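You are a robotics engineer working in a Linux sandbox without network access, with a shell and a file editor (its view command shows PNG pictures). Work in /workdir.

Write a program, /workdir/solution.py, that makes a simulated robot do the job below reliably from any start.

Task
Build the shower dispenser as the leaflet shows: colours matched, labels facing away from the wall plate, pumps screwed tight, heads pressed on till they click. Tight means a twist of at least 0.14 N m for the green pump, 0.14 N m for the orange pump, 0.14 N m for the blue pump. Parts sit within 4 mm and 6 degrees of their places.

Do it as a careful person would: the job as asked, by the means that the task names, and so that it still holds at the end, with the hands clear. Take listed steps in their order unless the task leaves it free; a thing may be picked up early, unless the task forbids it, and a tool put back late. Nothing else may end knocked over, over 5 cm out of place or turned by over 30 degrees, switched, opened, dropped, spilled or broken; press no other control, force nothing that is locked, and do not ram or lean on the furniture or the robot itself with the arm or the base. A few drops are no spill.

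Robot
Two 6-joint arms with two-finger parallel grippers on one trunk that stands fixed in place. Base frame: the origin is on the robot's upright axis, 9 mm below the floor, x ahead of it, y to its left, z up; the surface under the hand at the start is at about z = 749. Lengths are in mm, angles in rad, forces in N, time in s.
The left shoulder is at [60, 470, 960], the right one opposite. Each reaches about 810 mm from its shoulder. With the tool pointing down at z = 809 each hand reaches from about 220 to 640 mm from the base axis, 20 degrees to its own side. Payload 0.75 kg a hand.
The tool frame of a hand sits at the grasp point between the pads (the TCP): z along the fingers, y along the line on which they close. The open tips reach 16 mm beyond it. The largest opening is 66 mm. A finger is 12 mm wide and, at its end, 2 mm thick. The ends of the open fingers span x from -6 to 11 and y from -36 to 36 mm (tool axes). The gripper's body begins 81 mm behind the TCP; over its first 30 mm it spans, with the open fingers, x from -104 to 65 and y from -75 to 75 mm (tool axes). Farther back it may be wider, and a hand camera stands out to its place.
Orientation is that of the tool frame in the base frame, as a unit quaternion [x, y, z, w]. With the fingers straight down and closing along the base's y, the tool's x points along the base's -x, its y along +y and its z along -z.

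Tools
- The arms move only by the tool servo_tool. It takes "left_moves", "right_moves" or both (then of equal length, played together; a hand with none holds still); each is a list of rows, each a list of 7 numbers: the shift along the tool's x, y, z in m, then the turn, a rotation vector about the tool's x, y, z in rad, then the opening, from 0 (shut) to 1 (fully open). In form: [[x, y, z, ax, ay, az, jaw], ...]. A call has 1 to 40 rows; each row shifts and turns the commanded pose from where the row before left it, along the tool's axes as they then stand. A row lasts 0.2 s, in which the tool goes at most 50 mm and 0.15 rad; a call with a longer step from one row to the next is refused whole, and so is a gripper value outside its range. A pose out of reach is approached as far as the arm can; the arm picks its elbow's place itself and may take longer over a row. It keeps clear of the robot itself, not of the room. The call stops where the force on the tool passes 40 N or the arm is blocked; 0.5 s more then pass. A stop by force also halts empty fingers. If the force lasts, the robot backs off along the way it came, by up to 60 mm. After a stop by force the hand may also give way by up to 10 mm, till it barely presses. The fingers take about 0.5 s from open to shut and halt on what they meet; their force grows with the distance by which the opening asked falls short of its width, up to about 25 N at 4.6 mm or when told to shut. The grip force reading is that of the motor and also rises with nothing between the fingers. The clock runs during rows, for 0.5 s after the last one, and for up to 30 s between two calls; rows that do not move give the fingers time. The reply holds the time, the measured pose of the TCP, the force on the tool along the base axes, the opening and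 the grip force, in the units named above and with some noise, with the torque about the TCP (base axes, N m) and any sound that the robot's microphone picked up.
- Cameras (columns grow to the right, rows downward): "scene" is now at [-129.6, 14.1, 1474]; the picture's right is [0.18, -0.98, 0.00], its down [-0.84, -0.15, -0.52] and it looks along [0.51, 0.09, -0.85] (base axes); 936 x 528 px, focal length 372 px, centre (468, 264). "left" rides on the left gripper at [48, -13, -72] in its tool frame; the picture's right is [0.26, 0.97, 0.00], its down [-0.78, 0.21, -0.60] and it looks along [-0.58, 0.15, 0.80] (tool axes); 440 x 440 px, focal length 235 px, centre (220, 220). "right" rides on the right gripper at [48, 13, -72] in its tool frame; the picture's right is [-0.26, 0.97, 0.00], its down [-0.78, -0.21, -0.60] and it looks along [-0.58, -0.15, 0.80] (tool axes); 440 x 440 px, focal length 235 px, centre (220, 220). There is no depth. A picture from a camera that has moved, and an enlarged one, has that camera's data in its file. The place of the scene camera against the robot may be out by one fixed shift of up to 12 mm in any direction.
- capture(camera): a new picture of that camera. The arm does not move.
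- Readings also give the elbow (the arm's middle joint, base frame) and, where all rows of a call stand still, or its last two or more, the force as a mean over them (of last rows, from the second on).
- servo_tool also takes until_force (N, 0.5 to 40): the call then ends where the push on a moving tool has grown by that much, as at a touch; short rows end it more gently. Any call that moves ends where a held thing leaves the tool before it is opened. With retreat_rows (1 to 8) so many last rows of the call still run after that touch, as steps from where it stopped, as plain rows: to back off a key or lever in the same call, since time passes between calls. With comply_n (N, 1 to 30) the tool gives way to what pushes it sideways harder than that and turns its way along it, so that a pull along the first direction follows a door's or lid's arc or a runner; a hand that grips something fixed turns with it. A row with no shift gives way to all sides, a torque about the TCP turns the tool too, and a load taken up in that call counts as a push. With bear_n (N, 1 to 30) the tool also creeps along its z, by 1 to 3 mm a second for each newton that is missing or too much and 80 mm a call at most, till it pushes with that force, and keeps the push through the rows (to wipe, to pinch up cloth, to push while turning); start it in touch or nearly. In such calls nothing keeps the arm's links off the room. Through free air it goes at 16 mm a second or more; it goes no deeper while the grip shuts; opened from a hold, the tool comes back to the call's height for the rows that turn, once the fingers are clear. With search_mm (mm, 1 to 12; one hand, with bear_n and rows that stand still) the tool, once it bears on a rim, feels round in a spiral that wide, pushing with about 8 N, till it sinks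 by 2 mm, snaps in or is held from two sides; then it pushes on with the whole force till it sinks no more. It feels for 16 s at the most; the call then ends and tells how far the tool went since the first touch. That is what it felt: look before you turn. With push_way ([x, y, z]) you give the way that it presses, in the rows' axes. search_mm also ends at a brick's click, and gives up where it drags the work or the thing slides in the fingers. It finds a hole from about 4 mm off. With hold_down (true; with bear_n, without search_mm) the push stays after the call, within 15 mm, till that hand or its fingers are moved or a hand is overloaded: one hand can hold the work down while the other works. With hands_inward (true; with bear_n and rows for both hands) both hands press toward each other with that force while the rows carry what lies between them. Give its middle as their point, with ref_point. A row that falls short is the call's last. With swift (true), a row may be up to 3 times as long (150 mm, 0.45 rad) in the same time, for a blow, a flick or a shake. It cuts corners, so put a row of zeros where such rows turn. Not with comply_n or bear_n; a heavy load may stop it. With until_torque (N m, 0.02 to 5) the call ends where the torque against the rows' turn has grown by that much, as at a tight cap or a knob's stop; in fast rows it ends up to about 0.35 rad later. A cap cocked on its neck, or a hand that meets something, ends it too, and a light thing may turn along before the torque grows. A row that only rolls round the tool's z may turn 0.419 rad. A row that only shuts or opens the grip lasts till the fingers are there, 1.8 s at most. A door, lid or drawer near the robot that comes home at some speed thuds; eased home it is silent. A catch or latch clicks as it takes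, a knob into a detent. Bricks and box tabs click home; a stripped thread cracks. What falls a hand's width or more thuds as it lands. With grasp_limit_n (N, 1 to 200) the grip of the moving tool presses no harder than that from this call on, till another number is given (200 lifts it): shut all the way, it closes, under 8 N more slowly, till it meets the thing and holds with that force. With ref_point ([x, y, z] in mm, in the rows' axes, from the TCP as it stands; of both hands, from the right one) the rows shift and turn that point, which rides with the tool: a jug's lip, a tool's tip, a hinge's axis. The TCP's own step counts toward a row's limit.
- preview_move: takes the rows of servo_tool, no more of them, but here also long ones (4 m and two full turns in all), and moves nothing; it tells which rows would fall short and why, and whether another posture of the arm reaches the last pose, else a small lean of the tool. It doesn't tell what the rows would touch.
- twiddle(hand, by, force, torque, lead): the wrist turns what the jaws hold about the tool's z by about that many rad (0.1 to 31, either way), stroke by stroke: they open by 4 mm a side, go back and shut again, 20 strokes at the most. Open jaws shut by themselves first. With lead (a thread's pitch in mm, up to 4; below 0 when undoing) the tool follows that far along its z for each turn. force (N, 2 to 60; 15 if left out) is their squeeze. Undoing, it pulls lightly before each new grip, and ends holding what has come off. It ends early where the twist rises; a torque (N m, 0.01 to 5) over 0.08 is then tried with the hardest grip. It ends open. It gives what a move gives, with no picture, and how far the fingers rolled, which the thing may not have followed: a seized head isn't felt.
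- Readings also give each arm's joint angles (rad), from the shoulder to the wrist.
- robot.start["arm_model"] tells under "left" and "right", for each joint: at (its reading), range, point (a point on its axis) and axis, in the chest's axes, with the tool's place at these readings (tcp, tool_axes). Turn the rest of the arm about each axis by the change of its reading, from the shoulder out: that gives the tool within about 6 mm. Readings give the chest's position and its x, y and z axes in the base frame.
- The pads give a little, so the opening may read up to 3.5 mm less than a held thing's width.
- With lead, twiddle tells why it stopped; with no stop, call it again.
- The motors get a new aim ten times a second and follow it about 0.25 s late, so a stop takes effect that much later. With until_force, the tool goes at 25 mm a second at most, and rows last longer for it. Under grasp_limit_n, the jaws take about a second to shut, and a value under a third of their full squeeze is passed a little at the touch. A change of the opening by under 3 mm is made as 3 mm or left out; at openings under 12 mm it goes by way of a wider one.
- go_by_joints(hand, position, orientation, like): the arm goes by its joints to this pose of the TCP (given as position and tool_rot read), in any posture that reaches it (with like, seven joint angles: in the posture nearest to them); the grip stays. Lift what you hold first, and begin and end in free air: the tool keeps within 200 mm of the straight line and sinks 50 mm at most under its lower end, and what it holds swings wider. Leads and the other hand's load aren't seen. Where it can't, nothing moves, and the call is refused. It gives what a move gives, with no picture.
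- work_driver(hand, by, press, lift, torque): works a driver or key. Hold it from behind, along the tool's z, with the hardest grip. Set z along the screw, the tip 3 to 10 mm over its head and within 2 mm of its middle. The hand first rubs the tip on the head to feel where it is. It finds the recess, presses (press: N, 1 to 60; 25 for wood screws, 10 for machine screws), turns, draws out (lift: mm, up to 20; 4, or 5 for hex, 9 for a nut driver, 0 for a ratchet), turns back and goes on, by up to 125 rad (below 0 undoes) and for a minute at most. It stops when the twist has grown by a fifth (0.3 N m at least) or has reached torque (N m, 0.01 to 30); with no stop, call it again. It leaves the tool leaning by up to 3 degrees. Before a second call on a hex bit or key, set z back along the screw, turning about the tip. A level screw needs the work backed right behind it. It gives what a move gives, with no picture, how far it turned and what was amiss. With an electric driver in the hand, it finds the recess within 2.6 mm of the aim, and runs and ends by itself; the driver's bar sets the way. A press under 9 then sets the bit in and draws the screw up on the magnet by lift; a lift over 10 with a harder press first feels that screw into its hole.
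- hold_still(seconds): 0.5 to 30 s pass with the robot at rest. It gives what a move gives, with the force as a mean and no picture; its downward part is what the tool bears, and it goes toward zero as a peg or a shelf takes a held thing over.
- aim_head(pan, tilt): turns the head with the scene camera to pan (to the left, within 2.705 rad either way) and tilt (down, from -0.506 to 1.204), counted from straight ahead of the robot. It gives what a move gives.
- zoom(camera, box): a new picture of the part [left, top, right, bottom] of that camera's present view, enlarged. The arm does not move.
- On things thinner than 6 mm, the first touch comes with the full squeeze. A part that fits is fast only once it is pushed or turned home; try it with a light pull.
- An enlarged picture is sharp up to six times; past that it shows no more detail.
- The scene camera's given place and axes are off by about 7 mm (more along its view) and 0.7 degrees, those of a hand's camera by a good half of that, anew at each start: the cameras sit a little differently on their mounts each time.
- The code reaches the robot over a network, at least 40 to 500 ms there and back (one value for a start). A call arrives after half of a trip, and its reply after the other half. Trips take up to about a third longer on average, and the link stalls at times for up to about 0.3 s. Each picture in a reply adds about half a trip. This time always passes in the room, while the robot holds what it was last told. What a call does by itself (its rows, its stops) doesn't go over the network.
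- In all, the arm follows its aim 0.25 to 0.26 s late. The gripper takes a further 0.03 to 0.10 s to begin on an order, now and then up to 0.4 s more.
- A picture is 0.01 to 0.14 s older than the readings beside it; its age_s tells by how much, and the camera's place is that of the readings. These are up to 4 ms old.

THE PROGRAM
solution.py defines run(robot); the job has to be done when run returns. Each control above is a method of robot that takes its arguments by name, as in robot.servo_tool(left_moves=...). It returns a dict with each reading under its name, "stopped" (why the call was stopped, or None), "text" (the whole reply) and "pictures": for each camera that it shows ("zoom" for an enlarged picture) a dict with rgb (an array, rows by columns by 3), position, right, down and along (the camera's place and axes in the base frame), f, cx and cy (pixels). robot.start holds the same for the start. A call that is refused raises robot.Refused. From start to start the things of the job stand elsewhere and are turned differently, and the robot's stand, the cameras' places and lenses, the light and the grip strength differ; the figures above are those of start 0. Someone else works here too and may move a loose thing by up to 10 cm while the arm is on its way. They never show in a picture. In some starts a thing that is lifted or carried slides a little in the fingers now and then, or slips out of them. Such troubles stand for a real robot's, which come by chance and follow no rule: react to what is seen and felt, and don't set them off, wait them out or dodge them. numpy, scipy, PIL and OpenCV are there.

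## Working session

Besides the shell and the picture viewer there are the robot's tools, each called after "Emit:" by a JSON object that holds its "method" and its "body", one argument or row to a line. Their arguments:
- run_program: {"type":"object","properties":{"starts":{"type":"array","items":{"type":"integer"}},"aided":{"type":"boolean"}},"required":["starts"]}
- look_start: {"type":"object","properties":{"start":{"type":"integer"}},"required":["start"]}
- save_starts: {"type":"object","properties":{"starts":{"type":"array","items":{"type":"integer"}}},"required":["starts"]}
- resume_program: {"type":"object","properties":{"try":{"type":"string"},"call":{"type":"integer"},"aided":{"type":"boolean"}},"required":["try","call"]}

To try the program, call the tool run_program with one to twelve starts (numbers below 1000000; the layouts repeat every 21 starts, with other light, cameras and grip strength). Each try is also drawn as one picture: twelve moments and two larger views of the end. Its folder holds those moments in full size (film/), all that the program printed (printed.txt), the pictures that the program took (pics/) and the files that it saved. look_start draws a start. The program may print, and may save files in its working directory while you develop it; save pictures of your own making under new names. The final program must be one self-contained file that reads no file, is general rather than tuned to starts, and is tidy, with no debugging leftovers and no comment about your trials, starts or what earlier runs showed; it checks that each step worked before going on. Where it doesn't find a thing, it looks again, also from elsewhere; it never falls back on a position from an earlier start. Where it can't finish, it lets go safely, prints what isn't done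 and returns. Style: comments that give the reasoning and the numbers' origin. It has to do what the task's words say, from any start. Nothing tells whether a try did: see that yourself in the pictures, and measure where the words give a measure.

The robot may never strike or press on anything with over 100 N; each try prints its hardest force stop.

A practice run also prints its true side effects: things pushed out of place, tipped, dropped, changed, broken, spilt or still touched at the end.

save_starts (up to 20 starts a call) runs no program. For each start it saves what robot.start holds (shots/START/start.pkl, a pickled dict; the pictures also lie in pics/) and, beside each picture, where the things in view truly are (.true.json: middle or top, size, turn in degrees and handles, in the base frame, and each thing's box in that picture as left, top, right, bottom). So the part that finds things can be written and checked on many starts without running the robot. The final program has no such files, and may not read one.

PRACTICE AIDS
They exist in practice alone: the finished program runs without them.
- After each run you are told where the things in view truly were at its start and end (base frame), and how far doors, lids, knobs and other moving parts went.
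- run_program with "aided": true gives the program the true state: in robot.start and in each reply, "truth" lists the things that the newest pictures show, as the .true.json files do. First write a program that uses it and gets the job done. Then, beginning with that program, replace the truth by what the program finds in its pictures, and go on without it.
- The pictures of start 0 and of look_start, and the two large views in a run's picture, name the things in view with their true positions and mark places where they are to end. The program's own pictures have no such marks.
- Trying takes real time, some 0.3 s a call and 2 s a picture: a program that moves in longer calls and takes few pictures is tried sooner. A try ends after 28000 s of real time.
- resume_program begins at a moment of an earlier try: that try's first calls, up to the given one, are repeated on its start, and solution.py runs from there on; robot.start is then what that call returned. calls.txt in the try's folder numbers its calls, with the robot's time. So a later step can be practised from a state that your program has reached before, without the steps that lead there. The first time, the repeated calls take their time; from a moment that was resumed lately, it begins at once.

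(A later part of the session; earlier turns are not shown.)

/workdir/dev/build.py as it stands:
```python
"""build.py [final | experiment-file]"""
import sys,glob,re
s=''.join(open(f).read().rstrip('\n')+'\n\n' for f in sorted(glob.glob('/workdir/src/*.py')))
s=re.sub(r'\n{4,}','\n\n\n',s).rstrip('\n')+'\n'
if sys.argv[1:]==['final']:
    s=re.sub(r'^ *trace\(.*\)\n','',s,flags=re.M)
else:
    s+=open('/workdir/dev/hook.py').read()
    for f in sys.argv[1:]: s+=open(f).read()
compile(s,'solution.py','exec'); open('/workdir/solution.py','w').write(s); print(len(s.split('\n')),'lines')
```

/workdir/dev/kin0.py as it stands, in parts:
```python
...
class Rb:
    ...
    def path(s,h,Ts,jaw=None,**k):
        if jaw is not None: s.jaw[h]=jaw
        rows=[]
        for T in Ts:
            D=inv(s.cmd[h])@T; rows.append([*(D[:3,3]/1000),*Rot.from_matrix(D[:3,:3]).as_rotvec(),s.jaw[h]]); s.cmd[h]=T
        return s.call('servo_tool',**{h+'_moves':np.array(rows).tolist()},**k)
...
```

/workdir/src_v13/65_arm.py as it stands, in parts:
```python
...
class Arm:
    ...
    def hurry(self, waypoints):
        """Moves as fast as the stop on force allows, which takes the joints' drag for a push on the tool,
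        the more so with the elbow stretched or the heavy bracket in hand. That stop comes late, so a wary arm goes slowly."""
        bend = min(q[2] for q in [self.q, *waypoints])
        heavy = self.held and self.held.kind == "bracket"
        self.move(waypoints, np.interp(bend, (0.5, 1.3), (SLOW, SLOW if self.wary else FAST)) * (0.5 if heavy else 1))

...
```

```bash
cd /workdir && cat src/90_job.py
```

```text
# ---------------------------------------------------------------------------------------------
# The job
# ---------------------------------------------------------------------------------------------

# How each kind of part goes on, in heights above a bottle's bottom, as measured on built-up parts.
#   seat:   where it comes to rest by its own weight
#   rim:    the edge that it has to get past
#   levels: those of its own sections that can catch on that edge, in the order in which they meet it
#   slack:  how far off the middle it may be there
#   lever:  how far from its middle it can hang on that edge
#   drop:   how far above its seat it is let go, so that the fingertips touch nothing
Fitting = collections.namedtuple("Fitting", "seat rim levels slack lever drop")
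PUMP_HOME, PITCH = 129.2, 3.0  # a pump screws down from its seat to here, in three turns
FITTINGS = {"bottle": Fitting(0, LIP - FLOOR, [LIP - WALL_TOP, 0], 1.2, 12, 0),  # it passes the wall plate first
            "plate": Fitting(102.5, MOUTH, [PLATE_UNDERSIDE], 0.7, 75, 0.5),
            "collar": Fitting(119.5, MOUTH, [0], 0.7, 12, 4.5),
            "pump": Fitting(138, MOUTH, [TUBE_END, -21], 1, 12, 4),
            "head": Fitting(PUMP_HOME + STEM_TOP - 4, PUMP_HOME + STEM_TOP, [0], 0.7, 0, 0)}
POCKET_PLAY = np.array([0.4, 0.4, 0.05, 0.005, 0.005, 0.015])
SEATED = np.array([0.7, 0.7, 0.4, 0.008, 0.008, FREE])  # the play of a part that is seen to sit
ASKEW = np.radians(20)  # a held part that leans this far has been levered round, and no stirring gets it in
CAP_GRIP = 20.5  # height of the TCP above a cap's lower rim, at which the tips stay clear of the collar
# The twist to screw to (N m): the task's 0.14, the wrist's friction of 0.03, and twice the reading's noise.
TIGHT = 0.25
STEADYING = 7.0  # the push (N) that keeps the dispenser from turning along; by its weight it barely holds 0.14 N m
SPOUT_SLACK = np.radians(2.5)  # under half of the task's 6 degrees
FINISHED_SHAPE = block_shape((-118, -34, 0), (118, 32, 165), TABLE)


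class Necks:
    """The frame, level with the bottles' bottoms, that best fits their three mouths as they lean in the pockets."""

    def __init__(self, bottles):
        self.bottles = bottles

    @property
    def pose(self):
        mouths = np.array([carry(bottle.pose, (0, 0, MOUTH)) for bottle in self.bottles])
        along = turn("z", np.arctan2(*(mouths[2] - mouths[0])[1::-1]))
        misses = mouths @ along[:3, :3] - [(x, 0, MOUTH) for x in STATION.values()]
        return along @ shift(*(misses.min(0) + misses.max(0)) / 2)


class Builder(Handler):
    """The steps of the leaflet. Each can be begun anew after a setback."""

    def __init__(self, robot):
        super().__init__(robot)
        self.offered, self.seated = set(), set()  # the parts that have been above their places, and that sit in them
        self.turns = collections.Counter()  # how far each pump has been screwed
        self.flaws = []  # what is amiss and cannot be mended
        self.site = self.destinations[self.bracket] = Place(self.table, np.eye(4))
        for (kind, material), part in self.parts.items():
            if fitting := FITTINGS.get(kind):
                seat = shift(STATION.get(material, 0), POCKET_Y, FLOOR + fitting.seat)
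                self.destinations[part] = Place(self.site, seat, fitting.rim - fitting.seat - fitting.levels[0] + 5)

    def steps(self):
        def each(task, action):
            return [(task.format(name), functools.partial(action, colour)) for colour, name in COLOURS.items()]

        return [("find the parts", self.take_stock), ("get at the parts", self.free_parts),
                ("stand the bracket within reach", self.place_bracket),
                *each("put the {} bottle in", self.fit_bottle), ("put the neck plate on", self.fit_plate),
                *each("put the {} collar on", self.fit_collar), *each("put the {} pump in", self.fit_pump),
                *each("screw the {} pump tight", self.screw_pump), *each("press the {} head on", self.fit_head)]

    def persist(self, task, action):
        """Tries a step until it works. After each setback it empties the hands and looks everything
        over, since the map may be out of date. Returns whether it worked."""
        troubles = Setback, self.sight.robot.Refused, ValueError  # the last comes of a picture with nothing in it
        for arm in self.arms:
            arm.wary = False
        for _ in range(9):
            try:
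                action()
                trace("stage", self, task)
                return True
            except troubles as trouble:
                print(f"Trying to {task}: {trouble}")
                trace("setback", self, trouble)
            for arm in 2 * self.arms:
                with contextlib.suppress(*troubles):
                    if arm.held:
                        self.free_hand(arm)
            with contextlib.suppress(*troubles):
                self.survey()
        return False

    def take_stock(self):
        self.survey()
        for arm in self.arms[::-1]:
            self.calibrate(arm)
        for part in self.parts.values():
            # What stays hidden now is looked for again when its turn comes, with fewer things on the table.
            with contextlib.suppress(Setback):
                if not part.known:
                    self.search(part)
                if part.kind == "bottle":
                    self.check_label(part)

    def can_take(self, part, items):
        return Planner(self.room, part, None, grasps_for(part)).least_cost(Place(part, np.eye(4)), items) < 6

    def hemmed_in(self):
        """The small parts that are hard to take, even when all that can be taken is out of the way."""
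        left = [part for part in self.sight.loose() if part.kind in ("collar", "pump", "head")]
        while True:
            gone = set(self.sight.loose()) - set(left)
            free = [part for part in left if self.can_take(part, self.room.items(part, *gone))]
            if not free:
                return left
            left = [part for part in left if part not in free]

    def free_parts(self):
        """Pushes hemmed-in parts into the open while the bottles are still loose to do it with."""
        for part in self.hemmed_in():
            self.examine(part)
        for _ in range(6):
            if not any(self.push_free(part) for part in self.hemmed_in()):
                break

    def choose_site(self):
        """Settles where the bracket is to stand. One hand has to point straight down over every pocket,
        to screw and to press; the other should reach there too, and few things should have to make way."""
        bracket, table = self.bracket, self.table.pose
        poses = self.sight.front @ level_poses(np.arange(280, 560, 20), np.arange(-440, 441, 20), full_circle(24))
        pockets = carry_each(poses, np.array([(x, 0, 0) for x in STATION.values()]))
        radii = np.array([np.linalg.norm((pockets - arm.model.shoulder[:3, 3])[..., :2], axis=-1) for arm in self.arms])
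        keep = (radii.max(2).min(0) < 510) & (radii.min((0, 2)) > 300)
        poses, costs = poses[keep], np.maximum(radii.max((0, 2)) - 700, 0)[keep] / 35
        outline = carry_each(table @ poses, grid(np.linspace(-118, 118, 9), (-32, 0, 32), (10,)))
        fixed = self.room.items(*self.sight.loose())
        keep = (clearance(fixed, outline, 70) > 0) & (self.sight.inside_rim(outline).min(1) > 55)
        poses, costs, outline = poses[keep], costs[keep], outline[keep]
        for part in self.clearable(bracket):
            crowding = 1 / (1 + np.exp(clearance([part.item], outline, 55 if part.kind == "plate" else 40) / 6))
            costs += crowding * (RELAY_COST if self.can_take(part, self.room.items(part)) else 2 * CLEARING_COST)
        planner = Planner(self.room, bracket, self.site, grasps_for(bracket))
        taking = planner.costs(Place(bracket, np.eye(4)), fixed).min(1)
        putting = np.array([[reach_costs(arm, bracket, table @ poses @ tool, LIFT) for tool in planner.tools]
                            for arm in self.arms])
        costs += np.minimum((taking[..., None] + putting).min((0, 1)), taking.min() + putting.min((0, 1)) + CLEARING_COST)
        # The way there may need a change of hands, for which the table has no room.
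        while np.isfinite(costs.min()):
            self.site.local = poses[costs.argmin()]
            trace("say", "SITE", costs.min(), poses[costs.argmin()][:2, 3], np.degrees(heading(poses[costs.argmin()])))
            planner.items = self.room.items(bracket, *filter(self.crowds_site, self.clearable(bracket)))
            with contextlib.suppress(Setback):
                planner.cheapest(taking)
                return
            costs[np.linalg.norm((poses - self.site.local)[:, :2, (0, 3)] * (50, 1), axis=(1, 2)) < 110] = np.inf
        raise Setback("there is no place to take the bracket to")

    def crowds_site(self, part):
        """Whether the part lies where the dispenser will stand, or so close that no hand will get at it."""
        finished = FINISHED_SHAPE, self.site.pose
        if clearance([finished], carry(part.pose, part.shape.skin), 30 if part.kind == "bottle" else 15) < 0:
            return True
        fixed = self.room.items(self.bracket, *self.sight.loose())
        return part.kind != "bottle" and self.can_take(part, fixed) and not self.can_take(part, [*fixed, finished])

    def place_bracket(self):
        bracket = self.bracket
        bracket.movable, self.room.reserved = True, []
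        if bracket in self.lost or not bracket.known:
            self.search(bracket)
        self.choose_site()
        self.room.reserved = [(bracket, (FINISHED_SHAPE, self.site.pose))]
        for part in self.clearable(bracket):
            if self.crowds_site(part):
                self.put_aside(part)
        self.set_down(*self.bring(bracket, self.site))
        bracket.movable = False

    def shaken(self):
        """Tells the map that the dispenser was touched, so that its parts may have shifted within their play."""
        self.kalman.loosen(self.bracket, 0.2 * TOUCHED)
        for part in self.sight.known():
            if part.holder is self.bracket:
                self.kalman.loosen(part, POCKET_PLAY)

    def look_ahead(self, arm, holder):
        """Sees how the load sits in the fingers, and that the dispenser is still under it. The load hides
        much of that from the hand, so the scene camera looks as well."""
        sight, near = self.sight, self.check_grip(arm, [holder])
        stack = [part for part in near if part.footing is self.bracket]
        picture = sight.picture(sight.scene, carry(self.bracket.pose, FINISHED_SHAPE.corners))
        afar = {part: sight.follow(sight.scene, picture, part, [STILL]) for part in [*stack, arm.held]}
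        trace("look", self, None, afar)
        if not near[arm.held] and afar[arm.held] is False:
            raise Setback(f"the {arm.held.name} has slipped")
        if not any(near[part] or afar[part] for part in stack) and False in (near[holder], *map(afar.get, stack)):
            raise Setback(f"the {holder.name} is not where it was")

    def look_from_beside(self, arm, place, entry, holder):
        """A small part hides the rim below it, which has its own colour, so the hand steps back to see both."""
        rim, hover, part = shift(z=entry) @ place.pose, self.above(arm, place, entry + 20), arm.held

        def drawback(tool):
            eye = inverse(tool @ arm.camera.local)
            rays = unit(carry(eye @ rim, 5 * CUBE))
            hidden = cast_scene([(part.shape, eye @ tool @ part.local)], rays)[0] < FAR
            return hidden.mean() + rays[:, 1].mean() + FAR * ~within_range(arm.model.solve(tool))

        beside = min((shift(40 * np.cos(a), 40 * np.sin(a)) @ hover for a in full_circle(24)), key=drawback)
        arm.move([limited(arm.model.solve(tool)) for tool in (hover, beside)], 2 * SLOW)
        self.look_ahead(arm, holder)
        self.check_grip(arm, close_on=np.vstack([part.surroundings(4), carry(rim, 20 * CUBE - (0, 0, 20))]))
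        arm.move([limited(arm.model.solve(self.above(arm, place, entry + height))) for height in (20, 10)], SLOW)

    def dip(self, arm, place, level, nudge, enough):
        """Lines the held part up just above the rim and bears down lightly. Returns whether it went deep enough.

        Friction holds a part on the rim's chamfer, so one that stays up is stirred, with the wrist
        taking back what the push has swung it aside.
        """
        part = arm.held
        fitting = FITTINGS[part.kind]
        entry, point = fitting.rim - fitting.seat - level, carry(part.local, (0, 0, level))
        poised = nudge @ self.above(arm, place, entry + 3)
        if not within_range(arm.model.solve(poised)) or lean(part.pose) > ASKEW:
            raise Setback(f"the {part.name} has turned too far in the fingers")
        home_in(arm, poised, fitting.slack, point)
        tool = nudge @ self.above(arm, place, entry - 7)
        q = arm.nearest(tool, point)
        arm.move([q], CREEP, touching=True)
        self.shaken()
        for radius in (0, 1.5, 3):
            if radius:
                back = np.clip(carry(tool, point) - carry(part.pose, (0, 0, level)), -2.5, 2.5)[:2]
                q = q + arm.nearest(shift(*back) @ arm.model.pose, point, wrist_only=True) - arm.q
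                arm.stir(q, radius)
            if fitting.lever:
                self.check_grip(arm, parts=[part])
            depth = entry + place.pose[2, 3] - part.pose[2, 3] - lean(part.pose) * fitting.lever
            trace("say", "STIR" if radius else "FEED", part.name, part.pose[:3, 3] - place.pose[:3, 3] - (0, 0, entry), np.degrees(lean(part.pose)).round(1), "depth %.1f" % depth, level, "elbow %.2f" % arm.q[2])
            if depth > enough or lean(part.pose) > ASKEW:
                break
        return depth > enough

    def feed(self, arm, place, level, holder):
        """Lowers the held part until its section at this level is past the rim. The arm lands about as far
        off as the parts have play, so it may have to hop up and dip again."""
        part = arm.held
        entry = FITTINGS[part.kind].rim - FITTINGS[part.kind].seat - level
        for hop in range(7):
            small = part.kind in ("collar", "head")
            arm.move(arm.line_to(self.above(arm, place, entry + (16 if small else 10))), SLOW)
            if hop and part.kind == "head":
                # A head that is on after all clings to its stem, and has now lifted the pump with it.
                if self.sight.follow(arm.camera, self.sight.picture(arm.camera), holder, [STILL]) is False:
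                    return
            if small:
                self.look_from_beside(arm, place, entry, holder)
            else:
                self.look_ahead(arm, holder)
            # An arm that meets the rim slides away from its shoulder, so it aims a little short. Its give there
< truncated lines 260-292 >
...ht.find(arm.camera, self.look(arm)[0], part, rests)
                    and self.sight.find(arm.camera, self.sight.picture(arm.camera, part.surroundings(25)), part, rests)):
                self.kalman.reset(part, self.plate, inverse(self.plate.pose) @ part.pose, [3, 3, 3, 0.1, 0.1, 0.1])
                if self.inspect(part):
                    return True
        return False

    def sits_near(self, part, holder, place, arm=None):
        """Whether the part is seen at its place, stuck on the way there, or fallen beside it.
        If so, it rides on the dispenser in the map."""
        def seen_at(height, sigma, hand=None):
            self.kalman.reset(part, holder, inverse(holder.pose) @ shift(z=height) @ place.pose, sigma)
            return self.inspect(part, hand)

        last = part.pose
        if (seen_at(0, [1.5, 1.5, 2, 0.03, 0.03, 0.08], arm)
                or seen_at(min(place.travel, 30) / 2, [4, 4, 10, 0.15, 0.15, 0.2])
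                or self.plate in self.seated and part.kind != "pump" and self.lies_on_plate(part)):
            self.lost.discard(part)
            return True
        self.kalman.reset(part, None, last, MOVED)
        self.lost.add(part)
        return False

    def fit(self, part, holder, base, local):
        """Puts a part on at a pose in the base's frame, and sees that it sits there."""
        fitting, place = FITTINGS[part.kind], Place(base, local, self.destinations[part].travel)
        # A part that left the fingers right above its place may have fallen into it.
        if not (part in self.lost & self.offered and self.sits_near(part, holder, place)):
            arm, place = self.bring(part, place)
            self.offered.add(part)
            self.look_ahead(arm, holder)
            with venture(arm):
                for level in fitting.levels:
                    self.feed(arm, place, level, holder)
                if part.pose[2, 3] > place.pose[2, 3] + fitting.drop + 1:
                    arm.move(arm.line_to(self.above(arm, place, fitting.drop)), CREEP, touching=True)
                trace("say", "DOWN", part.pose[:3, 3] - place.pose[:3, 3])
                # The rims are 25 mm up. A part that jams lower down is let go, since pulling would lift the bottle.
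                if part.pose[2, 3] > place.pose[2, 3] + 22:
                    raise Setback(f"the {part.name} is still on the rim")
            self.release(arm)
            self.lost.add(part)
            self.shaken()
            withdraw(arm)
            if not self.sits_near(part, holder, place, arm):
                raise Setback(f"the {part.name} is not at its place")
        trace("say", "RESULT", part.name, to_twist(inverse(place.pose) @ part.pose) * (1, 1, 1, 57, 57, 57))
        if part.kind == "pump":  # its cap may stay up on the mouth until it is turned
            place = Place(place, shift(z=np.clip(part.pose[2, 3] - place.pose[2, 3], 0, MOUTH - fitting.seat)))
        miss = inverse(place.pose) @ part.pose
        if abs(miss[:3, 3]).max() > 4 or lean(miss) > np.radians(8):
            raise Setback(f"the {part.name} does not sit right")
        self.kalman.pin(part, holder, inverse(holder.pose) @ place.pose, SEATED)
        self.seated.add(part)

    def check_label(self, bottle):
        """Whether a bottle is white in front or plain behind. If two views deny it, it is turned round in the map."""
        # Points just under the surface count as hidden in a glancing view, which could not tell the faces apart.
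        spots, eyes, denials = grid(np.linspace(-14, 14, 5), (-21.7, 21.7), np.linspace(72, 98, 4)), [], 0
        while denials < 2 and len(eyes) < 4:
            arm = self.view(carry(bottle.pose, spots), 180, eyes)
            picture, points = self.look(arm)[0], carry(bottle.pose, spots)
            eyes.append(arm.camera.pose[:3, 3])
            shown = picture.label_at(picture.pixels(carry(inverse(arm.camera.pose), points)))
            visible = (shown != BLACK) & self.sight.unhidden(eyes[-1], points)
            fitting = ((shown == bottle.material) == (spots[:, 1] > 0))[visible]
            trace("say", "LABEL", len(fitting), fitting.sum())
            if len(fitting) > 5 and fitting.mean() > 0.5:
                return True
            denials += len(fitting) > 5
        if denials:
            self.kalman.reframe(bottle, turn("z", np.pi))
        return not denials

    def fit_bottle(self, colour):
        bottle = self.parts["bottle", colour]
        if not any(part.holder is self.bracket for part in self.sight.known()):
            self.survey()
            if np.linalg.norm(to_twist(inverse(self.site.pose) @ self.bracket.pose) * np.repeat((1, 75), 3)) > 30:
                self.place_bracket()
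        self.fit(bottle, self.bracket, self.bracket, self.destinations[bottle].local)
        if not self.check_label(bottle):
            raise Setback(f"the label of the {bottle.name} faces the wall plate")

    def fit_plate(self):
        necks = Necks([self.parts["bottle", colour] for colour in COLOURS])
        self.fit(self.plate, self.bracket, necks, shift(z=FITTINGS["plate"].seat))

    def fit_collar(self, colour):
        bottle = self.parts["bottle", colour]
        self.fit(self.parts["collar", colour], bottle, bottle, shift(z=FITTINGS["collar"].seat))

    def fit_pump(self, colour):
        bottle = self.parts["bottle", colour]
        self.fit(self.parts["pump", colour], bottle, bottle, shift(z=FITTINGS["pump"].seat))

    def from_above(self, part, headings):
        """The arm and the attitude, among these headings, that best point straight down over a part."""
        attitudes = np.array([turn("z", a) @ turn("y", np.pi) for a in headings])
        q = np.array([arm.model.solve(shift(*carry(part.pose, (0, 0, 30))) @ attitudes) for arm in self.arms])
        number, choice = np.unravel_index((strain(q) + FAR * ~within_range(q)).argmin(), q.shape[:2])
        return self.arms[number], attitudes[choice]

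    def wound_back(self, arm, pump):
        """The tool's pose on the pump's cap, with the wrist rolled anticlockwise nearly to its stop."""
        cap = shift(*carry(pump.pose, (0, 0, CAP_GRIP)))
        tools = np.array([cap @ turn("z", a) @ turn("y", np.pi) for a in full_circle(72)])
        return tools[abs(arm.model.solve(tools)[:, 5] + arm.side * 2.85).argmin()]

    @staticmethod
    def tighten(arm):
        """Turns on in small steps, bearing down ever harder, but not up to the wrist's own stop, which would
        feel like a tight pump. Returns the twist reached, as a mean of three readings."""
        q, twists = arm.q, [0]
        for step in range(1, 10):
            q = q + arm.side * 0.04 * np.eye(6)[5]
            if np.mean(twists) > TIGHT or abs(q[5]) > JOINT_HIGH[5]:
                break
            twists = []
            for _ in range(3):
                arm.play([q] * 2, touching=True, pushes=STEADYING + step)
                twists.append(arm.twist)
            trace("say", "TWIST", *np.round(twists, 2))
        return np.mean(twists)

    def leave_cap(self, arm, pump):
        """Lets go of a pump and rises off it. The cap can cling to a finger, which would lift the bottles out
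        of their pockets, so the jaws first open wide, and do so anew until it is seen to stay behind."""
        arm.play([arm.q], touching=True)
        for again in range(4):
            if again:
                arm.set_jaw(36)
            arm.set_jaw(FULL_OPENING)
            if self.sight.follow(arm.camera, self.sight.picture(arm.camera), pump, [TOUCHED]):
                break
        trace("say", "LEAVE", again)
        arm.jaw = 48
        arm.move(arm.line_to(shift(z=25) @ arm.model.pose), SLOW)

    def screw_pump(self, colour):
        """Screws a pump down in strokes of nearly a turn, until the twist rises with its cap on the collar."""
        pump, stroke = self.parts["pump", colour], 5.7
        arm = self.from_above(pump, full_circle(4))[0]
        arm.jaw = 48
        self.travel(arm, arm.model.solve(shift(z=50) @ self.wound_back(arm, pump)))
        if self.look(arm, [pump])[1][pump] is False and not self.inspect(pump):
            raise Setback(f"the {pump.name} is not where it was")
        with venture(arm):
            for _ in range(6):
                tool = self.wound_back(arm, pump)
                arm.move([arm.model.solve(shift(z=22) @ tool)], FAST)
                settle(arm, tool, 0.9, (0, 0, 10))
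                arm.set_jaw(0)
                if arm.opening < 29:
                    raise Setback(f"the fingers missed the {pump.name}")
                tool = arm.model.pose
                end = arm.nearest(shift(z=-PITCH * stroke / (2 * np.pi)) @ tool, (0, 0, 10))
                start, end[5] = arm.q, arm.q[5] + arm.side * stroke
                resisted = arm.play(np.linspace(start, end, MOST_ROWS + 1)[1:], touching=True, until_torque=0.1,
                                    pushes=np.minimum(2.5 * np.arange(MOST_ROWS) + 2, STEADYING))
                twist = self.tighten(arm) if resisted or arm.twist > 0.15 else 0
                self.turns[pump] += abs(arm.q - start)[5] / (2 * np.pi)
                pump.local = shift(z=arm.model.pose[2, 3] - tool[2, 3]) @ pump.local
                self.shaken()
                self.kalman.loosen(self.bracket, 0.1 * np.eye(6)[5], pump.pivot)
                self.kalman.loosen(pump, [0.2, 0.2, 3, 0.005, 0.005, 0])
                self.leave_cap(arm, pump)
                verdicts = self.look(arm, [pump], parts=[self.plate, *(self.parts["pump", c] for c in COLOURS)])[1]
                if not any(verdicts[part] for part in verdicts if part is not pump):
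                    raise Setback("the dispenser has turned along")
                trace("say", "SCREW", pump.name, pump.local[:3, 3], resisted and resisted[:20], "%.2f" % twist)
                if twist > TIGHT and self.turns[pump] > 2.9 and pump.local[2, 3] < PUMP_HOME + 2.5:
                    self.kalman.pin(pump, pump.holder, shift(z=PUMP_HOME) @ turn("z", heading(pump.local)), SEATED)
                    return withdraw(arm)
        raise Setback(f"the {pump.name} does not get tight")

    def spout_error(self, head):
        """How far the spout is turned from facing straight away from the wall plate."""
        return heading(inverse(self.bracket.pose) @ head.pose)

    def look_down_on(self, head):
        """Brings a hand, pointing straight down, to above a head, and sees how that is turned."""
        arm, attitude = self.from_above(head, heading(head.pose) + np.pi * np.array([-0.5, 0.5]))
        arm.jaw = 50
        self.travel(arm, arm.model.solve(shift(*carry(head.pose, (0, 0, 60))) @ attitude))
        self.look(arm, [head])
        if not self.look(arm, close_on=head.surroundings(15))[1][head] and not self.inspect(head):
            self.kalman.hand_over(head, None)
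            self.lost.add(head)
            self.seated.discard(head)
            raise Setback(f"the {head.name} is not on its pump")
        trace("say", "SPOUT", head.name, "%.1f" % np.degrees(self.spout_error(head)), head.local[:3, 3])
        return arm, attitude

    def turn_spout(self, arm, attitude, head):
        """Turns a head that sits loosely on its stem; once it has clicked, it is locked to the pump."""
        error, arm.jaw = self.spout_error(head), 36
        with venture(arm):
            settle(arm, shift(*carry(head.pose, (0, 0, TIP_REACH + 4))) @ attitude, 0.8, (0, 0, 10))
            arm.set_jaw(0)
            arm.move([arm.q + arm.side * error * np.eye(6)[5]], CREEP, touching=True)
            arm.set_jaw(36)
        arm.move(arm.line_to(shift(z=40) @ arm.model.pose), SLOW)
        head.local = head.local @ turn("z", -error)
        self.kalman.loosen(head, [0.1, 0.1, 0.5, 0.005, 0.005, 0.08])
        self.shaken()

    def press(self, arm, attitude, head):
        """Presses on a head with the nearly shut fingertips, harder and harder, until its click is heard."""
        tool = shift(*carry(head.pose, (0, 0, HEAD_TOP))) @ attitude @ shift(*-TIPS)
        arm.set_jaw(6)
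        with venture(arm):
            settle(arm, shift(z=3) @ tool, 1)
            arm.move([arm.nearest(shift(z=-1) @ tool, TIPS)], CREEP, touching=True)
        tool = shift(*carry(arm.model.pose, TIPS) - carry(tool, TIPS)) @ tool
        for push in range(4, 38, 3):
            # The wrist takes back what the big joints give sideways, which would tip the dispenser over.
            level = shift(z=arm.model.pose[2, 3] - tool[2, 3]) @ tool
            q = np.r_[arm.model.solve(level)[:3], arm.nearest(level, TIPS, wrist_only=True)[3:]]
            stopped = arm.play([q] * 2, touching=True, pushes=(push - 1.5, push))
            clicked = re.search("heard.*(snap|click)", arm.reply["text"])
            trace("say", "PRESS", push, carry(arm.model.pose, TIPS) - carry(tool, TIPS), arm.reply[arm.name + "_ft_force"])
            # A head clicks after 5 mm; tips that have gone much farther have slid off it.
            if clicked or stopped or np.linalg.norm(carry(arm.model.pose, TIPS) - carry(tool, TIPS)) > 8.5:
                break
        if not stopped:
            arm.play([q] * 3, touching=True, pushes=(0.6 * push, 0.3 * push, 1))
        arm.move(arm.line_to(shift(z=25) @ tool), SLOW)
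        self.kalman.loosen(head, [1, 1, 4, 0.06, 0.06, 0.1])
        self.shaken()
        return clicked

    def fit_head(self, colour):
        head, pump = self.parts["head", colour], self.parts["pump", colour]
        if head not in self.seated:
            facing_out = turn("z", heading(inverse(pump.pose) @ self.bracket.pose))
            self.fit(head, pump, pump, shift(z=FITTINGS["head"].seat - PUMP_HOME) @ facing_out)
        for _ in range(4):
            arm, attitude = self.look_down_on(head)
            if np.linalg.norm(head.local[:2, 3]) > 2.5:  # several times its play, so it has to be put on anew
                self.seated.discard(head)
                raise Setback(f"the stem is not in the socket of the {head.name}")
            if abs(self.spout_error(head)) < SPOUT_SLACK:
                break
            self.turn_spout(arm, attitude, head)
        else:
            raise Setback(f"the spout of the {head.name} does not come round")
        if not self.press(arm, attitude, head):
            raise Setback(f"the {head.name} has not clicked")
        self.look_down_on(head)
        if abs(self.spout_error(head)) > np.radians(6):  # turning it back now would loosen the pump
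            self.flaws.append(f"turn the spout of the {head.name} straight")


def run(robot):
    builder = Builder(robot)
    steps = builder.steps()
    while steps and builder.persist(*steps[0]):
        del steps[0]
    for arm in builder.arms:
        builder.persist(f"take the {arm.name} hand away", functools.partial(builder.park, arm))
    undone = builder.flaws + [task for task, _ in steps]
    print("Not done: " + ", ".join(undone) if undone else "The dispenser is built.")
```

```bash
cd /workdir && python3 - <<'E'
import sys
sys.path.insert(0,'dev'); from sub import sub
sub('src/65_arm.py','''        """Moves as fast as the stop on force allows, which takes the joints' drag for a push on the tool,
        the more so with the elbow stretched or the heavy bracket in hand. That stop comes late, so a wary arm goes slowly."""''','''        """Moves as fast as the stop on force allows, which takes the joints' drag for a push on the tool,
        the more so with the elbow stretched or the heavy bracket in hand. That stop comes late, so a wary
        arm goes slowly."""''')
E
python3 dev/build.py final; awk 'length>125{print FILENAME": "FNR": "length}' solution.py; sed -n 1,60p solution.py
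```

```text
2809 lines
"""Builds the shower dispenser in the leaflet's order: bottles, neck plate, collars, pumps, heads.

The parts are located by fitting the outlines of simple solid models to the pictures. One Kalman
filter holds the poses of all parts together with the errors of the arms and cameras, so every
picture also calibrates the robot. A regrasp planner picks the arm and the grasp for each part, and
every step is checked by sight before the next one begins.

Lengths are in mm, angles in rad, forces in N. A pose is a 4 x 4 matrix; a twist is a small change
of pose, as three shifts followed by a rotation vector.
"""
import collections
import contextlib
import functools
import itertools
import operator
import re

import cv2
import numpy as np
from scipy.spatial.transform import Rotation


# ---------------------------------------------------------------------------------------------
# Geometry
# ---------------------------------------------------------------------------------------------

def pose(rotation, position):
    T = np.eye(4)
    T[:3, :3], T[:3, 3] = rotation, position
    return T


def shift(x=0.0, y=0.0, z=0.0):
    return pose(np.eye(3), (x, y, z))


def turn(axis, angle):
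    """The pose that turns about the x, y or z axis."""
    i, j = {"x": (1, 2), "y": (2, 0), "z": (0, 1)}[axis]
    T = np.eye(4)
    T[i, i] = T[j, j] = np.cos(angle)
    T[j, i] = np.sin(angle)
    T[i, j] = -T[j, i]
    return T


def inverse(T):
    return pose(T[:3, :3].T, -T[:3, :3].T @ T[:3, 3])


def carry(T, points):
    return np.asarray(points) @ T[:3, :3].T + T[:3, 3]


def carry_each(poses, points):
    """The points (or the centres of balls) at each of an array of poses."""
    return np.einsum("...ij,nj->...ni", poses[..., :3, :3], points[:, :3]) + poses[..., None, :3, 3]


def unit(v):
```

Emit:
{"method": "run_program", "body": {
  "starts": [231,232,233,234,235,236,237,238,239,240]
}}

```text
start 231: the program ran to its end; ended at 1459 s after 791 calls; force stops 0; side effects: none; picture: runs/101_start231/film.png
truly, at the start (base frame, mm): dispenser bracket middle [467.0, 45.0, 784.0], turned -80.0 degrees; shampoo bottle middle [637.0, 193.0, 822.0], turned 9.0 degrees; green collar middle [504.0, 285.0, 754.0], turned -119.0 degrees; conditioner bottle middle [523.0, 372.0, 822.0], turned 148.0 degrees; orange collar middle [550.0, 521.0, 754.0], turned 156.0 degrees; body wash bottle middle [620.0, 100.0, 822.0], turned -71.0 degrees; blue collar middle [622.0, 287.0, 754.0], turned -38.0 degrees; neck plate middle [323.0, 163.0, 757.0], turned -93.0 degrees; green pump middle [266.0, -256.0, 761.0], turned -169.0 degrees; green pump head middle [370.0, -319.0, 758.0], turned -121.0 degrees; orange pump middle [364.0, -23.0, 761.0], turned -8.0 degrees; orange pump head middle [326.0, -242.0, 758.0], turned 128.0 degrees; blue pump middle [478.0, -169.0, 761.0], turned 177.0 degrees; blue pump head middle [306.0, -92.0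, 758.0], turned 150.0 degrees
truly, at the end (base frame, mm): dispenser bracket middle [340.0, 180.0, 784.0], turned 89.0 degrees; shampoo bottle middle [340.0, 106.0, 826.0], turned 89.0 degrees; green collar middle [340.0, 106.0, 877.0], turned 160.0 degrees; conditioner bottle middle [342.0, 181.0, 826.0], turned 88.0 degrees; orange collar middle [342.0, 181.0, 877.0], turned 64.0 degrees; body wash bottle middle [343.0, 256.0, 826.0], turned 87.0 degrees; blue collar middle [343.0, 256.0, 877.0], turned -38.0 degrees; neck plate middle [342.0, 181.0, 864.0], turned 89.0 degrees; green pump middle [340.0, 106.0, 846.0], turned -50.0 degrees; green pump head middle [351.0, 106.0, 922.0], turned 89.0 degrees; orange pump middle [342.0, 181.0, 846.0], turned -174.0 degrees; orange pump head middle [353.0, 181.0, 922.0], turned 89.0 degrees; blue pump middle [343.0, 256.0, 846.0], turned 25.0 degrees; blue pump head middle [354.0, 255.0, 922.0], turned 89.0 degrees
The dispenser is built.

start 232: the program ran to its end; ended at 1503 s after 819 calls; force stops 0; side effects: none; picture: runs/101_start232/film.png
truly, at the start (base frame, mm): dispenser bracket middle [586.0, -101.0, 772.0], turned 116.0 degrees; shampoo bottle middle [567.0, 359.0, 809.0], turned -20.0 degrees; green collar middle [632.0, 240.0, 741.0], turned -168.0 degrees; conditioner bottle middle [548.0, 80.0, 809.0], turned 163.0 degrees; orange collar middle [400.0, 301.0, 741.0], turned -175.0 degrees; body wash bottle middle [451.0, 124.0, 809.0], turned -92.0 degrees; blue collar middle [309.0, 330.0, 741.0], turned 23.0 degrees; neck plate middle [304.0, 81.0, 745.0], turned -86.0 degrees; green pump middle [375.0, -308.0, 748.0], turned 152.0 degrees; green pump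 head middle [465.0, -212.0, 746.0], turned -39.0 degrees; orange pump middle [365.0, -185.0, 749.0], turned -89.0 degrees; orange pump head middle [455.0, -275.0, 746.0], turned 73.0 degrees; blue pump middle [330.0, -367.0, 748.0], turned 133.0 degrees; blue pump head middle [406.0, -26.0, 746.0], turned 151.0 degrees
truly, at the end (base frame, mm): dispenser bracket middle [343.0, 116.0, 772.0], turned -91.0 degrees; shampoo bottle middle [341.0, 190.0, 813.0], turned -91.0 degrees; green collar middle [341.0, 189.0, 864.0], turned 17.0 degrees; conditioner bottle middle [342.0, 115.0, 813.0], turned -91.0 degrees; orange collar middle [342.0, 115.0, 864.0], turned 136.0 degrees; body wash bottle middle [341.0, 40.0, 813.0], turned -91.0 degrees; blue collar middle [342.0, 40.0, 864.0], turned 120.0 degrees; neck plate middle [341.0, 115.0, 852.0], turned -90.0 degrees; green pump middle [341.0, 190.0, 834.0], turned -117.0 degrees; green pump head middle [329.0, 191.0, 909.0], turned -91.0 degrees; orange pump middle [342.0, 115.0, 834.0], turned -154.0 degrees; orange pump head middle [330.0, 115.0, 909.0], turned -91.0 degrees; blue pump middle [341.0, 40.0, 834.0], turned -34.0 degrees; blue pump head middle [329.0, 41.0, 909.0], turned -91.0 degrees
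Trying to stand the bracket within reach: the bracket has slipped
Trying to press the blue head on: the blue head has moved
The dispenser is built.

start 233: the program ran to its end; ended at 1800 s after 917 calls; force stops 0; side effects: none; picture: runs/101_start233/film.png
truly, at the start (base frame, mm): dispenser bracket middle [583.0, 32.0, 777.0], turned -101.0 degrees; shampoo bottle middle [419.0, 307.0, 814.0], turned -10.0 degrees; green collar middle [247.0, 452.0, 746.0], turned 160.0 degrees; conditioner bottle middle [541.0, 396.0, 814.0], turned 35.0 degrees; orange collar middle [322.0, 119.0, 746.0], turned 164.0 degrees; body wash bottle middle [585.0, 225.0, 814.0], turned 30.0 degrees; blue collar middle [481.0, 104.0, 746.0], turned -23.0 degrees; neck plate middle [449.0, -84.0, 750.0], turned -108.0 degrees; green pump middle [395.0, -123.0, 761.0], turned 79.0 degrees; green pump head middle [424.0, 230.0, 751.0], turned 155.0 degrees; orange pump middle [398.0, -247.0, 754.0], turned 16.0 degrees; orange pump head middle [604.0, -178.0, 751.0], turned -12.0 degrees; blue pump middle [592.0, -312.0, 754.0], turned 97.0 degrees; blue pump head middle [402.0, -356.0, 751.0], turned 12.0 degrees; dispenser leaflet middle [786.0, 33.0, 875.0], turned -87.0 degrees
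truly, at the end (base frame, mm): dispenser bracket middle [341.0, 113.0, 777.0], turned -102.0 degrees; shampoo bottle middle [355.0, 186.0, 818.0], turned -103.0 degrees; green collar middle [354.0, 186.0, 869.0], turned 170.0 degrees; conditioner bottle middle [339.0, 113.0, 818.0], turned -102.0 degrees; orange collar middle [339.0, 113.0, 869.0], turned -102.0 degrees; body wash bottle middle [323.0, 39.0, 818.0], turned -103.0 degrees; blue collar middle [324.0, 39.0, 869.0], turned -55.0 degrees; neck plate middle [339.0, 113.0, 857.0], turned -102.0 degrees; green pump middle [355.0, 186.0, 839.0], turned -172.0 degrees; green pump head middle [343.0, 188.0, 914.0], turned -102.0 degrees; orange pump middle [339.0, 113.0, 839.0], turned -128.0 degrees; orange pump head middle [327.0, 116.0, 914.0], turned -101.0 degrees; blue pump middle [323.0, 39.0, 839.0], turned -123.0 degrees; blue pump head middle [312.0, 42.0, 914.0], turned -102.0 degrees
Trying to press the orange head on: the orange head has slipped
The dispenser is built.

start 234: the program ran to its end; ended at 1452 s after 877 calls; force stops 0; side effects: none; picture: runs/101_start234/film.png
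truly, at the start (base frame, mm): dispenser bracket middle [530.0, 6.0, 777.0], turned -82.0 degrees; shampoo bottle middle [416.0, 208.0, 815.0], turned -64.0 degrees; green collar middle [334.0, 53.0, 747.0], turned 170.0 degrees; conditioner bottle middle [441.0, 394.0, 815.0], turned 151.0 degrees; orange collar middle [325.0, 213.0, 747.0], turned -116.0 degrees; body wash bottle middle [676.0, 76.0, 815.0], turned 51.0 degrees; blue collar middle [603.0, 295.0, 747.0], turned 140.0 degrees; neck plate middle [412.0, -86.0, 750.0], turned -104.0 degrees; green pump middle [576.0, -538.0, 754.0], turned 178.0 degrees; green pump head middle [489.0, -277.0, 751.0], turned -145.0 degrees; orange pump middle [356.0, -177.0, 754.0], turned 77.0 degrees; orange pump head middle [741.0, -145.0, 751.0], turned 90.0 degrees; blue pump middle [404.0, -188.0, 763.0], turned -151.0 degrees; blue pump head middle [513.0, -390.0, 751.0], turned -169.0 degrees
truly, at the end (base frame, mm): dispenser bracket middle [435.0, 263.0, 777.0], turned -30.0 degrees; shampoo bottle middle [368.0, 299.0, 819.0], turned -30.0 degrees; green collar middle [368.0, 299.0, 870.0], turned -100.0 degrees; conditioner bottle middle [434.0, 261.0, 819.0], turned -31.0 degrees; orange collar middle [434.0, 262.0, 870.0], turned -90.0 degrees; body wash bottle middle [499.0, 224.0, 819.0], turned -32.0 degrees; blue collar middle [499.0, 224.0, 870.0], turned 122.0 degrees; neck plate middle [434.0, 261.0, 857.0], turned 150.0 degrees; green pump middle [368.0, 299.0, 839.0], turned 78.0 degrees; green pump head middle [362.0, 289.0, 915.0], turned -30.0 degrees; orange pump middle [434.0, 261.0, 839.0], turned 67.0 degrees; orange pump head middle [428.0, 251.0, 915.0], turned -29.0 degrees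; blue pump middle [499.0, 224.0, 839.0], turned -31.0 degrees; blue pump head middle [493.0, 214.0, 915.0], turned -30.0 degrees
Trying to press the blue head on: the blue head has moved
The dispenser is built.

start 235: the program ran to its end; ended at 1489 s after 752 calls; force stops 0; side effects: none; picture: runs/101_start235/film.png
truly, at the start (base frame, mm): dispenser bracket middle [475.0, -60.0, 782.0], turned 1.0 degrees; shampoo bottle middle [317.0, 155.0, 820.0], turned -155.0 degrees; green collar middle [505.0, -179.0, 752.0], turned -7.0 degrees; conditioner bottle middle [406.0, 153.0, 820.0], turned 103.0 degrees; orange collar middle [566.0, 38.0, 752.0], turned -86.0 degrees; body wash bottle middle [372.0, 57.0, 820.0], turned -108.0 degrees; blue collar middle [493.0, 267.0, 752.0], turned 118.0 degrees; neck plate middle [367.0, -225.0, 755.0], turned -129.0 degrees; green pump middle [411.0, -592.0, 759.0], turned -169.0 degrees; green pump head middle [323.0, -520.0, 756.0], turned 158.0 degrees; orange pump middle [511.0, -194.0, 760.0], turned -27.0 degrees; orange pump head middle [565.0, -404.0, 756.0], turned 65.0 degrees; blue pump middle [320.0, -536.0, 768.0], turned -69.0 degrees; blue pump head middle [501.0, -245.0, 756.0], turned 112.0 degrees; dispenser leaflet middle [736.0, -159.0, 880.0], turned -88.0 degrees
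truly, at the end (base frame, mm): dispenser bracket middle [317.0, -143.0, 782.0], turned 74.0 degrees; shampoo bottle middle [299.0, -217.0, 824.0], turned 74.0 degrees; green collar middle [299.0, -216.0, 875.0], turned -142.0 degrees; conditioner bottle middle [319.0, -145.0, 824.0], turned 74.0 degrees; orange collar middle [319.0, -144.0, 875.0], turned -102.0 degrees; body wash bottle middle [339.0, -72.0, 824.0], turned 74.0 degrees; blue collar middle [339.0, -72.0, 875.0], turned 11.0 degrees; neck plate middle [319.0, -144.0, 862.0], turned 74.0 degrees; green pump middle [299.0, -217.0, 844.0], turned -48.0 degrees; green pump head middle [310.0, -219.0, 920.0], turned 77.0 degrees; orange pump middle [319.0, -145.0, 844.0], turned -22.0 degrees; orange pump head middle [330.0, -148.0, 920.0], turned 73.0 degrees; blue pump middle [339.0, -72.0, 844.0], turned -171.0 degrees; blue pump head middle [350.0, -75.0, 920.0], turned 75.0 degrees
The dispenser is built.

start 236: the program ran to its end; ended at 1429 s after 930 calls; force stops 0; side effects: none; picture: runs/101_start236/film.png
truly, at the start (base frame, mm): dispenser bracket middle [400.0, 127.0, 769.0], turned 148.0 degrees; shampoo bottle middle [582.0, 125.0, 807.0], turned 141.0 degrees; green collar middle [598.0, 265.0, 739.0], turned -168.0 degrees; conditioner bottle middle [569.0, 468.0, 807.0], turned -14.0 degrees; orange collar middle [309.0, 450.0, 739.0], turned -38.0 degrees; body wash bottle middle [387.0, 565.0, 807.0], turned -153.0 degrees; blue collar middle [388.0, 306.0, 739.0], turned 55.0 degrees; neck plate middle [420.0, -124.0, 742.0], turned 10.0 degrees; green pump middle [538.0, -438.0, 746.0], turned 157.0 degrees; green pump head middle [417.0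, -381.0, 743.0], turned 25.0 degrees; orange pump middle [383.0, -166.0, 752.0], turned -112.0 degrees; orange pump head middle [360.0, -16.0, 743.0], turned 97.0 degrees; blue pump middle [483.0, -402.0, 746.0], turned 126.0 degrees; blue pump head middle [554.0, -336.0, 743.0], turned 120.0 degrees
truly, at the end (base frame, mm): dispenser bracket middle [398.0, 147.0, 769.0], turned 29.0 degrees; shampoo bottle middle [334.0, 108.0, 811.0], turned 29.0 degrees; green collar middle [335.0, 107.0, 862.0], turned -114.0 degrees; conditioner bottle middle [400.0, 145.0, 811.0], turned 29.0 degrees; orange collar middle [399.0, 144.0, 862.0], turned -91.0 degrees; body wash bottle middle [465.0, 182.0, 811.0], turned 28.0 degrees; blue collar middle [465.0, 181.0, 862.0], turned -35.0 degrees; neck plate middle [399.0, 144.0, 849.0], turned 29.0 degrees; green pump middle [334.0, 108.0, 831.0], turned -54.0 degrees; green pump head middle [339.0, 98.0, 907.0], turned 29.0 degrees; orange pump middle [400.0, 145.0, 831.0], turned -66.0 degrees; orange pump head middle [406.0, 135.0, 907.0], turned 31.0 degrees; blue pump middle [465.0, 182.0, 831.0], turned 102.0 degrees; blue pump head middle [471.0, 172.0, 907.0], turned 30.0 degrees
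Trying to put the neck plate on: the plate has moved
Trying to put the orange collar on: the orange collar does not go in
The dispenser is built.

start 237: the program ran to its end; ended at 1348 s after 859 calls; force stops 0; side effects: none; picture: runs/101_start237/film.png
truly, at the start (base frame, mm): dispenser bracket middle [381.0, -89.0, 768.0], turned 84.0 degrees; shampoo bottle middle [568.0, 443.0, 805.0], turned 81.0 degrees; green collar middle [344.0, 302.0, 737.0], turned -141.0 degrees; conditioner bottle middle [249.0, 367.0, 805.0], turned -113.0 degrees; orange collar middle [519.0, 199.0, 737.0], turned 139.0 degrees; body wash bottle middle [488.0, 102.0, 805.0], turned 176.0 degrees; blue collar middle [476.0, -25.0, 737.0], turned 174.0 degrees; neck plate middle [241.0, 124.0, 741.0], turned 85.0 degrees; green pump middle [293.0, -125.0, 744.0], turned 137.0 degrees; green pump head middle [335.0, -275.0, 742.0], turned 13.0 degrees; orange pump middle [408.0, -414.0, 744.0], turned -47.0 degrees; orange pump head middle [357.0, -412.0, 742.0], turned 91.0 degrees; blue pump middle [582.0, -288.0, 745.0], turned 157.0 degrees; blue pump head middle [331.0, 117.0, 742.0], turned 95.0 degrees
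truly, at the end (base frame, mm): dispenser bracket middle [459.0, 357.0, 768.0], turned -37.0 degrees; shampoo bottle middle [397.0, 401.0, 809.0], turned -37.0 degrees; green collar middle [397.0, 400.0, 860.0], turned -109.0 degrees; conditioner bottle middle [458.0, 356.0, 809.0], turned -37.0 degrees; orange collar middle [457.0, 355.0, 860.0], turned 177.0 degrees; body wash bottle middle [518.0, 311.0, 809.0], turned -38.0 degrees; blue collar middle [517.0, 311.0, 860.0], turned -109.0 degrees; neck plate middle [457.0, 356.0, 848.0], turned 143.0 degrees; green pump middle [397.0, 401.0, 830.0], turned -94.0 degrees; green pump head middle [390.0, 392.0, 905.0], turned -39.0 degrees; orange pump middle [458.0, 356.0, 830.0], turned -178.0 degrees; orange pump head middle [451.0, 346.0, 905.0], turned -37.0 degrees; blue pump middle [518.0, 311.0, 830.0], turned -175.0 degrees; blue pump head middle [511.0, 302.0, 905.0], turned -36.0 degrees
Trying to press the orange head on: the orange head has moved
The dispenser is built.

start 238: the program ran to its end; ended at 1604 s after 963 calls; force stops 0; side effects: none; picture: runs/101_start238/film.png
truly, at the start (base frame, mm): dispenser bracket middle [500.0, 5.0, 784.0], turned -89.0 degrees; shampoo bottle middle [557.0, 211.0, 821.0], turned -53.0 degrees; green collar middle [473.0, 179.0, 753.0], turned -14.0 degrees; conditioner bottle middle [532.0, 323.0, 821.0], turned 104.0 degrees; body wash bottle middle [633.0, -37.0, 821.0], turned -90.0 degrees; blue collar middle [403.0, 296.0, 753.0], turned 107.0 degrees; neck plate middle [357.0, 99.0, 757.0], turned 91.0 degrees; green pump middle [627.0, -320.0, 761.0], turned -133.0 degrees; green pump head middle [415.0, -290.0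, 758.0], turned 45.0 degrees; orange pump middle [354.0, -333.0, 761.0], turned 1.0 degrees; orange pump head middle [310.0, -98.0, 758.0], turned 162.0 degrees; blue pump middle [315.0, -19.0, 760.0], turned -147.0 degrees; blue pump head middle [631.0, -148.0, 758.0], turned 14.0 degrees
truly, at the end (base frame, mm): dispenser bracket middle [317.0, 122.0, 784.0], turned -92.0 degrees; shampoo bottle middle [319.0, 196.0, 825.0], turned -92.0 degrees; green collar middle [319.0, 197.0, 876.0], turned -123.0 degrees; conditioner bottle middle [316.0, 121.0, 825.0], turned -92.0 degrees; orange collar middle [316.0, 122.0, 876.0], turned 150.0 degrees; body wash bottle middle [312.0, 47.0, 825.0], turned -93.0 degrees; blue collar middle [312.0, 47.0, 876.0], turned 140.0 degrees; neck plate middle [316.0, 121.0, 864.0], turned 87.0 degrees; green pump middle [319.0, 196.0, 846.0], turned 56.0 degrees; green pump head middle [307.0, 197.0, 921.0], turned -93.0 degrees; orange pump middle [316.0, 121.0, 846.0], turned -92.0 degrees; orange pump head middle [305.0, 122.0, 921.0], turned -93.0 degrees; blue pump middle [312.0, 47.0, 846.0], turned 28.0 degrees; blue pump head middle [301.0, 47.0, 922.0], turned -92.0 degrees
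The dispenser is built.

start 239: the program ran to its end; ended at 1289 s after 807 calls; force stops 0; side effects: none; picture: runs/101_start239/film.png
truly, at the start (base frame, mm): dispenser bracket middle [553.0, -83.0, 771.0], turned 104.0 degrees; shampoo bottle middle [593.0, 234.0, 808.0], turned -6.0 degrees; green collar middle [412.0, 137.0, 740.0], turned -20.0 degrees; conditioner bottle middle [341.0, 225.0, 808.0], turned -8.0 degrees; orange collar middle [418.0, 335.0, 740.0], turned -57.0 degrees; body wash bottle middle [558.0, 89.0, 808.0], turned -165.0 degrees; blue collar middle [645.0, 385.0, 740.0], turned -7.0 degrees; neck plate middle [333.0, -12.0, 744.0], turned 113.0 degrees; green pump middle [223.0, -449.0, 747.0], turned 6.0 degrees; green pump head middle [532.0, -278.0, 745.0], turned -99.0 degrees; orange pump middle [326.0, -256.0, 748.0], turned -58.0 degrees; orange pump head middle [390.0, -544.0, 745.0], turned -32.0 degrees; blue pump middle [385.0, -378.0, 748.0], turned -175.0 degrees
truly, at the end (base frame, mm): dispenser bracket middle [366.0, -103.0, 771.0], turned 120.0 degrees; shampoo bottle middle [405.0, -166.0, 812.0], turned 120.0 degrees; green collar middle [404.0, -166.0, 863.0], turned -124.0 degrees; conditioner bottle middle [367.0, -101.0, 812.0], turned 120.0 degrees; orange collar middle [367.0, -100.0, 863.0], turned 19.0 degrees; body wash bottle middle [330.0, -37.0, 812.0], turned 119.0 degrees; blue collar middle [330.0, -36.0, 863.0], turned -55.0 degrees; neck plate middle [367.0, -101.0, 851.0], turned -60.0 degrees; green pump middle [405.0, -166.0, 833.0], turned -74.0 degrees; green pump head middle [414.0, -160.0, 908.0], turned 122.0 degrees; orange pump middle [367.0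, -101.0, 833.0], turned -177.0 degrees; orange pump head middle [377.0, -95.0, 908.0], turned 119.0 degrees; blue pump middle [330.0, -37.0, 833.0], turned -73.0 degrees; blue pump head middle [340.0, -31.0, 908.0], turned 119.0 degrees
The dispenser is built.

start 240: the program ran to its end; ended at 1326 s after 768 calls; force stops 0; side effects: none; picture: runs/101_start240/film.png
truly, at the start (base frame, mm): dispenser bracket middle [551.0, 82.0, 766.0], turned 180.0 degrees; shampoo bottle middle [608.0, 496.0, 803.0], turned 97.0 degrees; green collar middle [434.0, 155.0, 735.0], turned -160.0 degrees; conditioner bottle middle [380.0, 426.0, 803.0], turned 124.0 degrees; orange collar middle [652.0, 247.0, 735.0], turned -30.0 degrees; body wash bottle middle [565.0, 283.0, 803.0], turned -1.0 degrees; blue collar middle [603.0, 348.0, 735.0], turned 4.0 degrees; neck plate middle [333.0, 225.0, 739.0], turned 95.0 degrees; green pump middle [500.0, -466.0, 743.0], turned 29.0 degrees; green pump head middle [487.0, -111.0, 740.0], turned -25.0 degrees; orange pump middle [326.0, -68.0, 743.0], turned -156.0 degrees; orange pump head middle [357.0, -410.0, 740.0], turned -38.0 degrees; blue pump middle [350.0, -293.0, 742.0], turned 177.0 degrees; blue pump head middle [470.0, -316.0, 740.0], turned -16.0 degrees
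truly, at the end (base frame, mm): dispenser bracket middle [354.0, 145.0, 766.0], turned 89.0 degrees; shampoo bottle middle [355.0, 71.0, 807.0], turned 89.0 degrees; green collar middle [355.0, 70.0, 858.0], turned -123.0 degrees; conditioner bottle middle [356.0, 145.0, 807.0], turned 89.0 degrees; orange collar middle [356.0, 145.0, 858.0], turned 2.0 degrees; body wash bottle middle [358.0, 220.0, 807.0], turned 87.0 degrees; blue collar middle [357.0, 220.0, 858.0], turned 62.0 degrees; neck plate middle [356.0, 145.0, 846.0], turned 89.0 degrees; green pump middle [355.0, 71.0, 828.0], turned -80.0 degrees; green pump head middle [367.0, 70.0, 904.0], turned 88.0 degrees; orange pump middle [356.0, 145.0, 828.0], turned -51.0 degrees; orange pump head middle [368.0, 145.0, 904.0], turned 89.0 degrees; blue pump middle [358.0, 220.0, 828.0], turned 77.0 degrees; blue pump head middle [369.0, 220.0, 903.0], turned 88.0 degrees
The dispenser is built.
```

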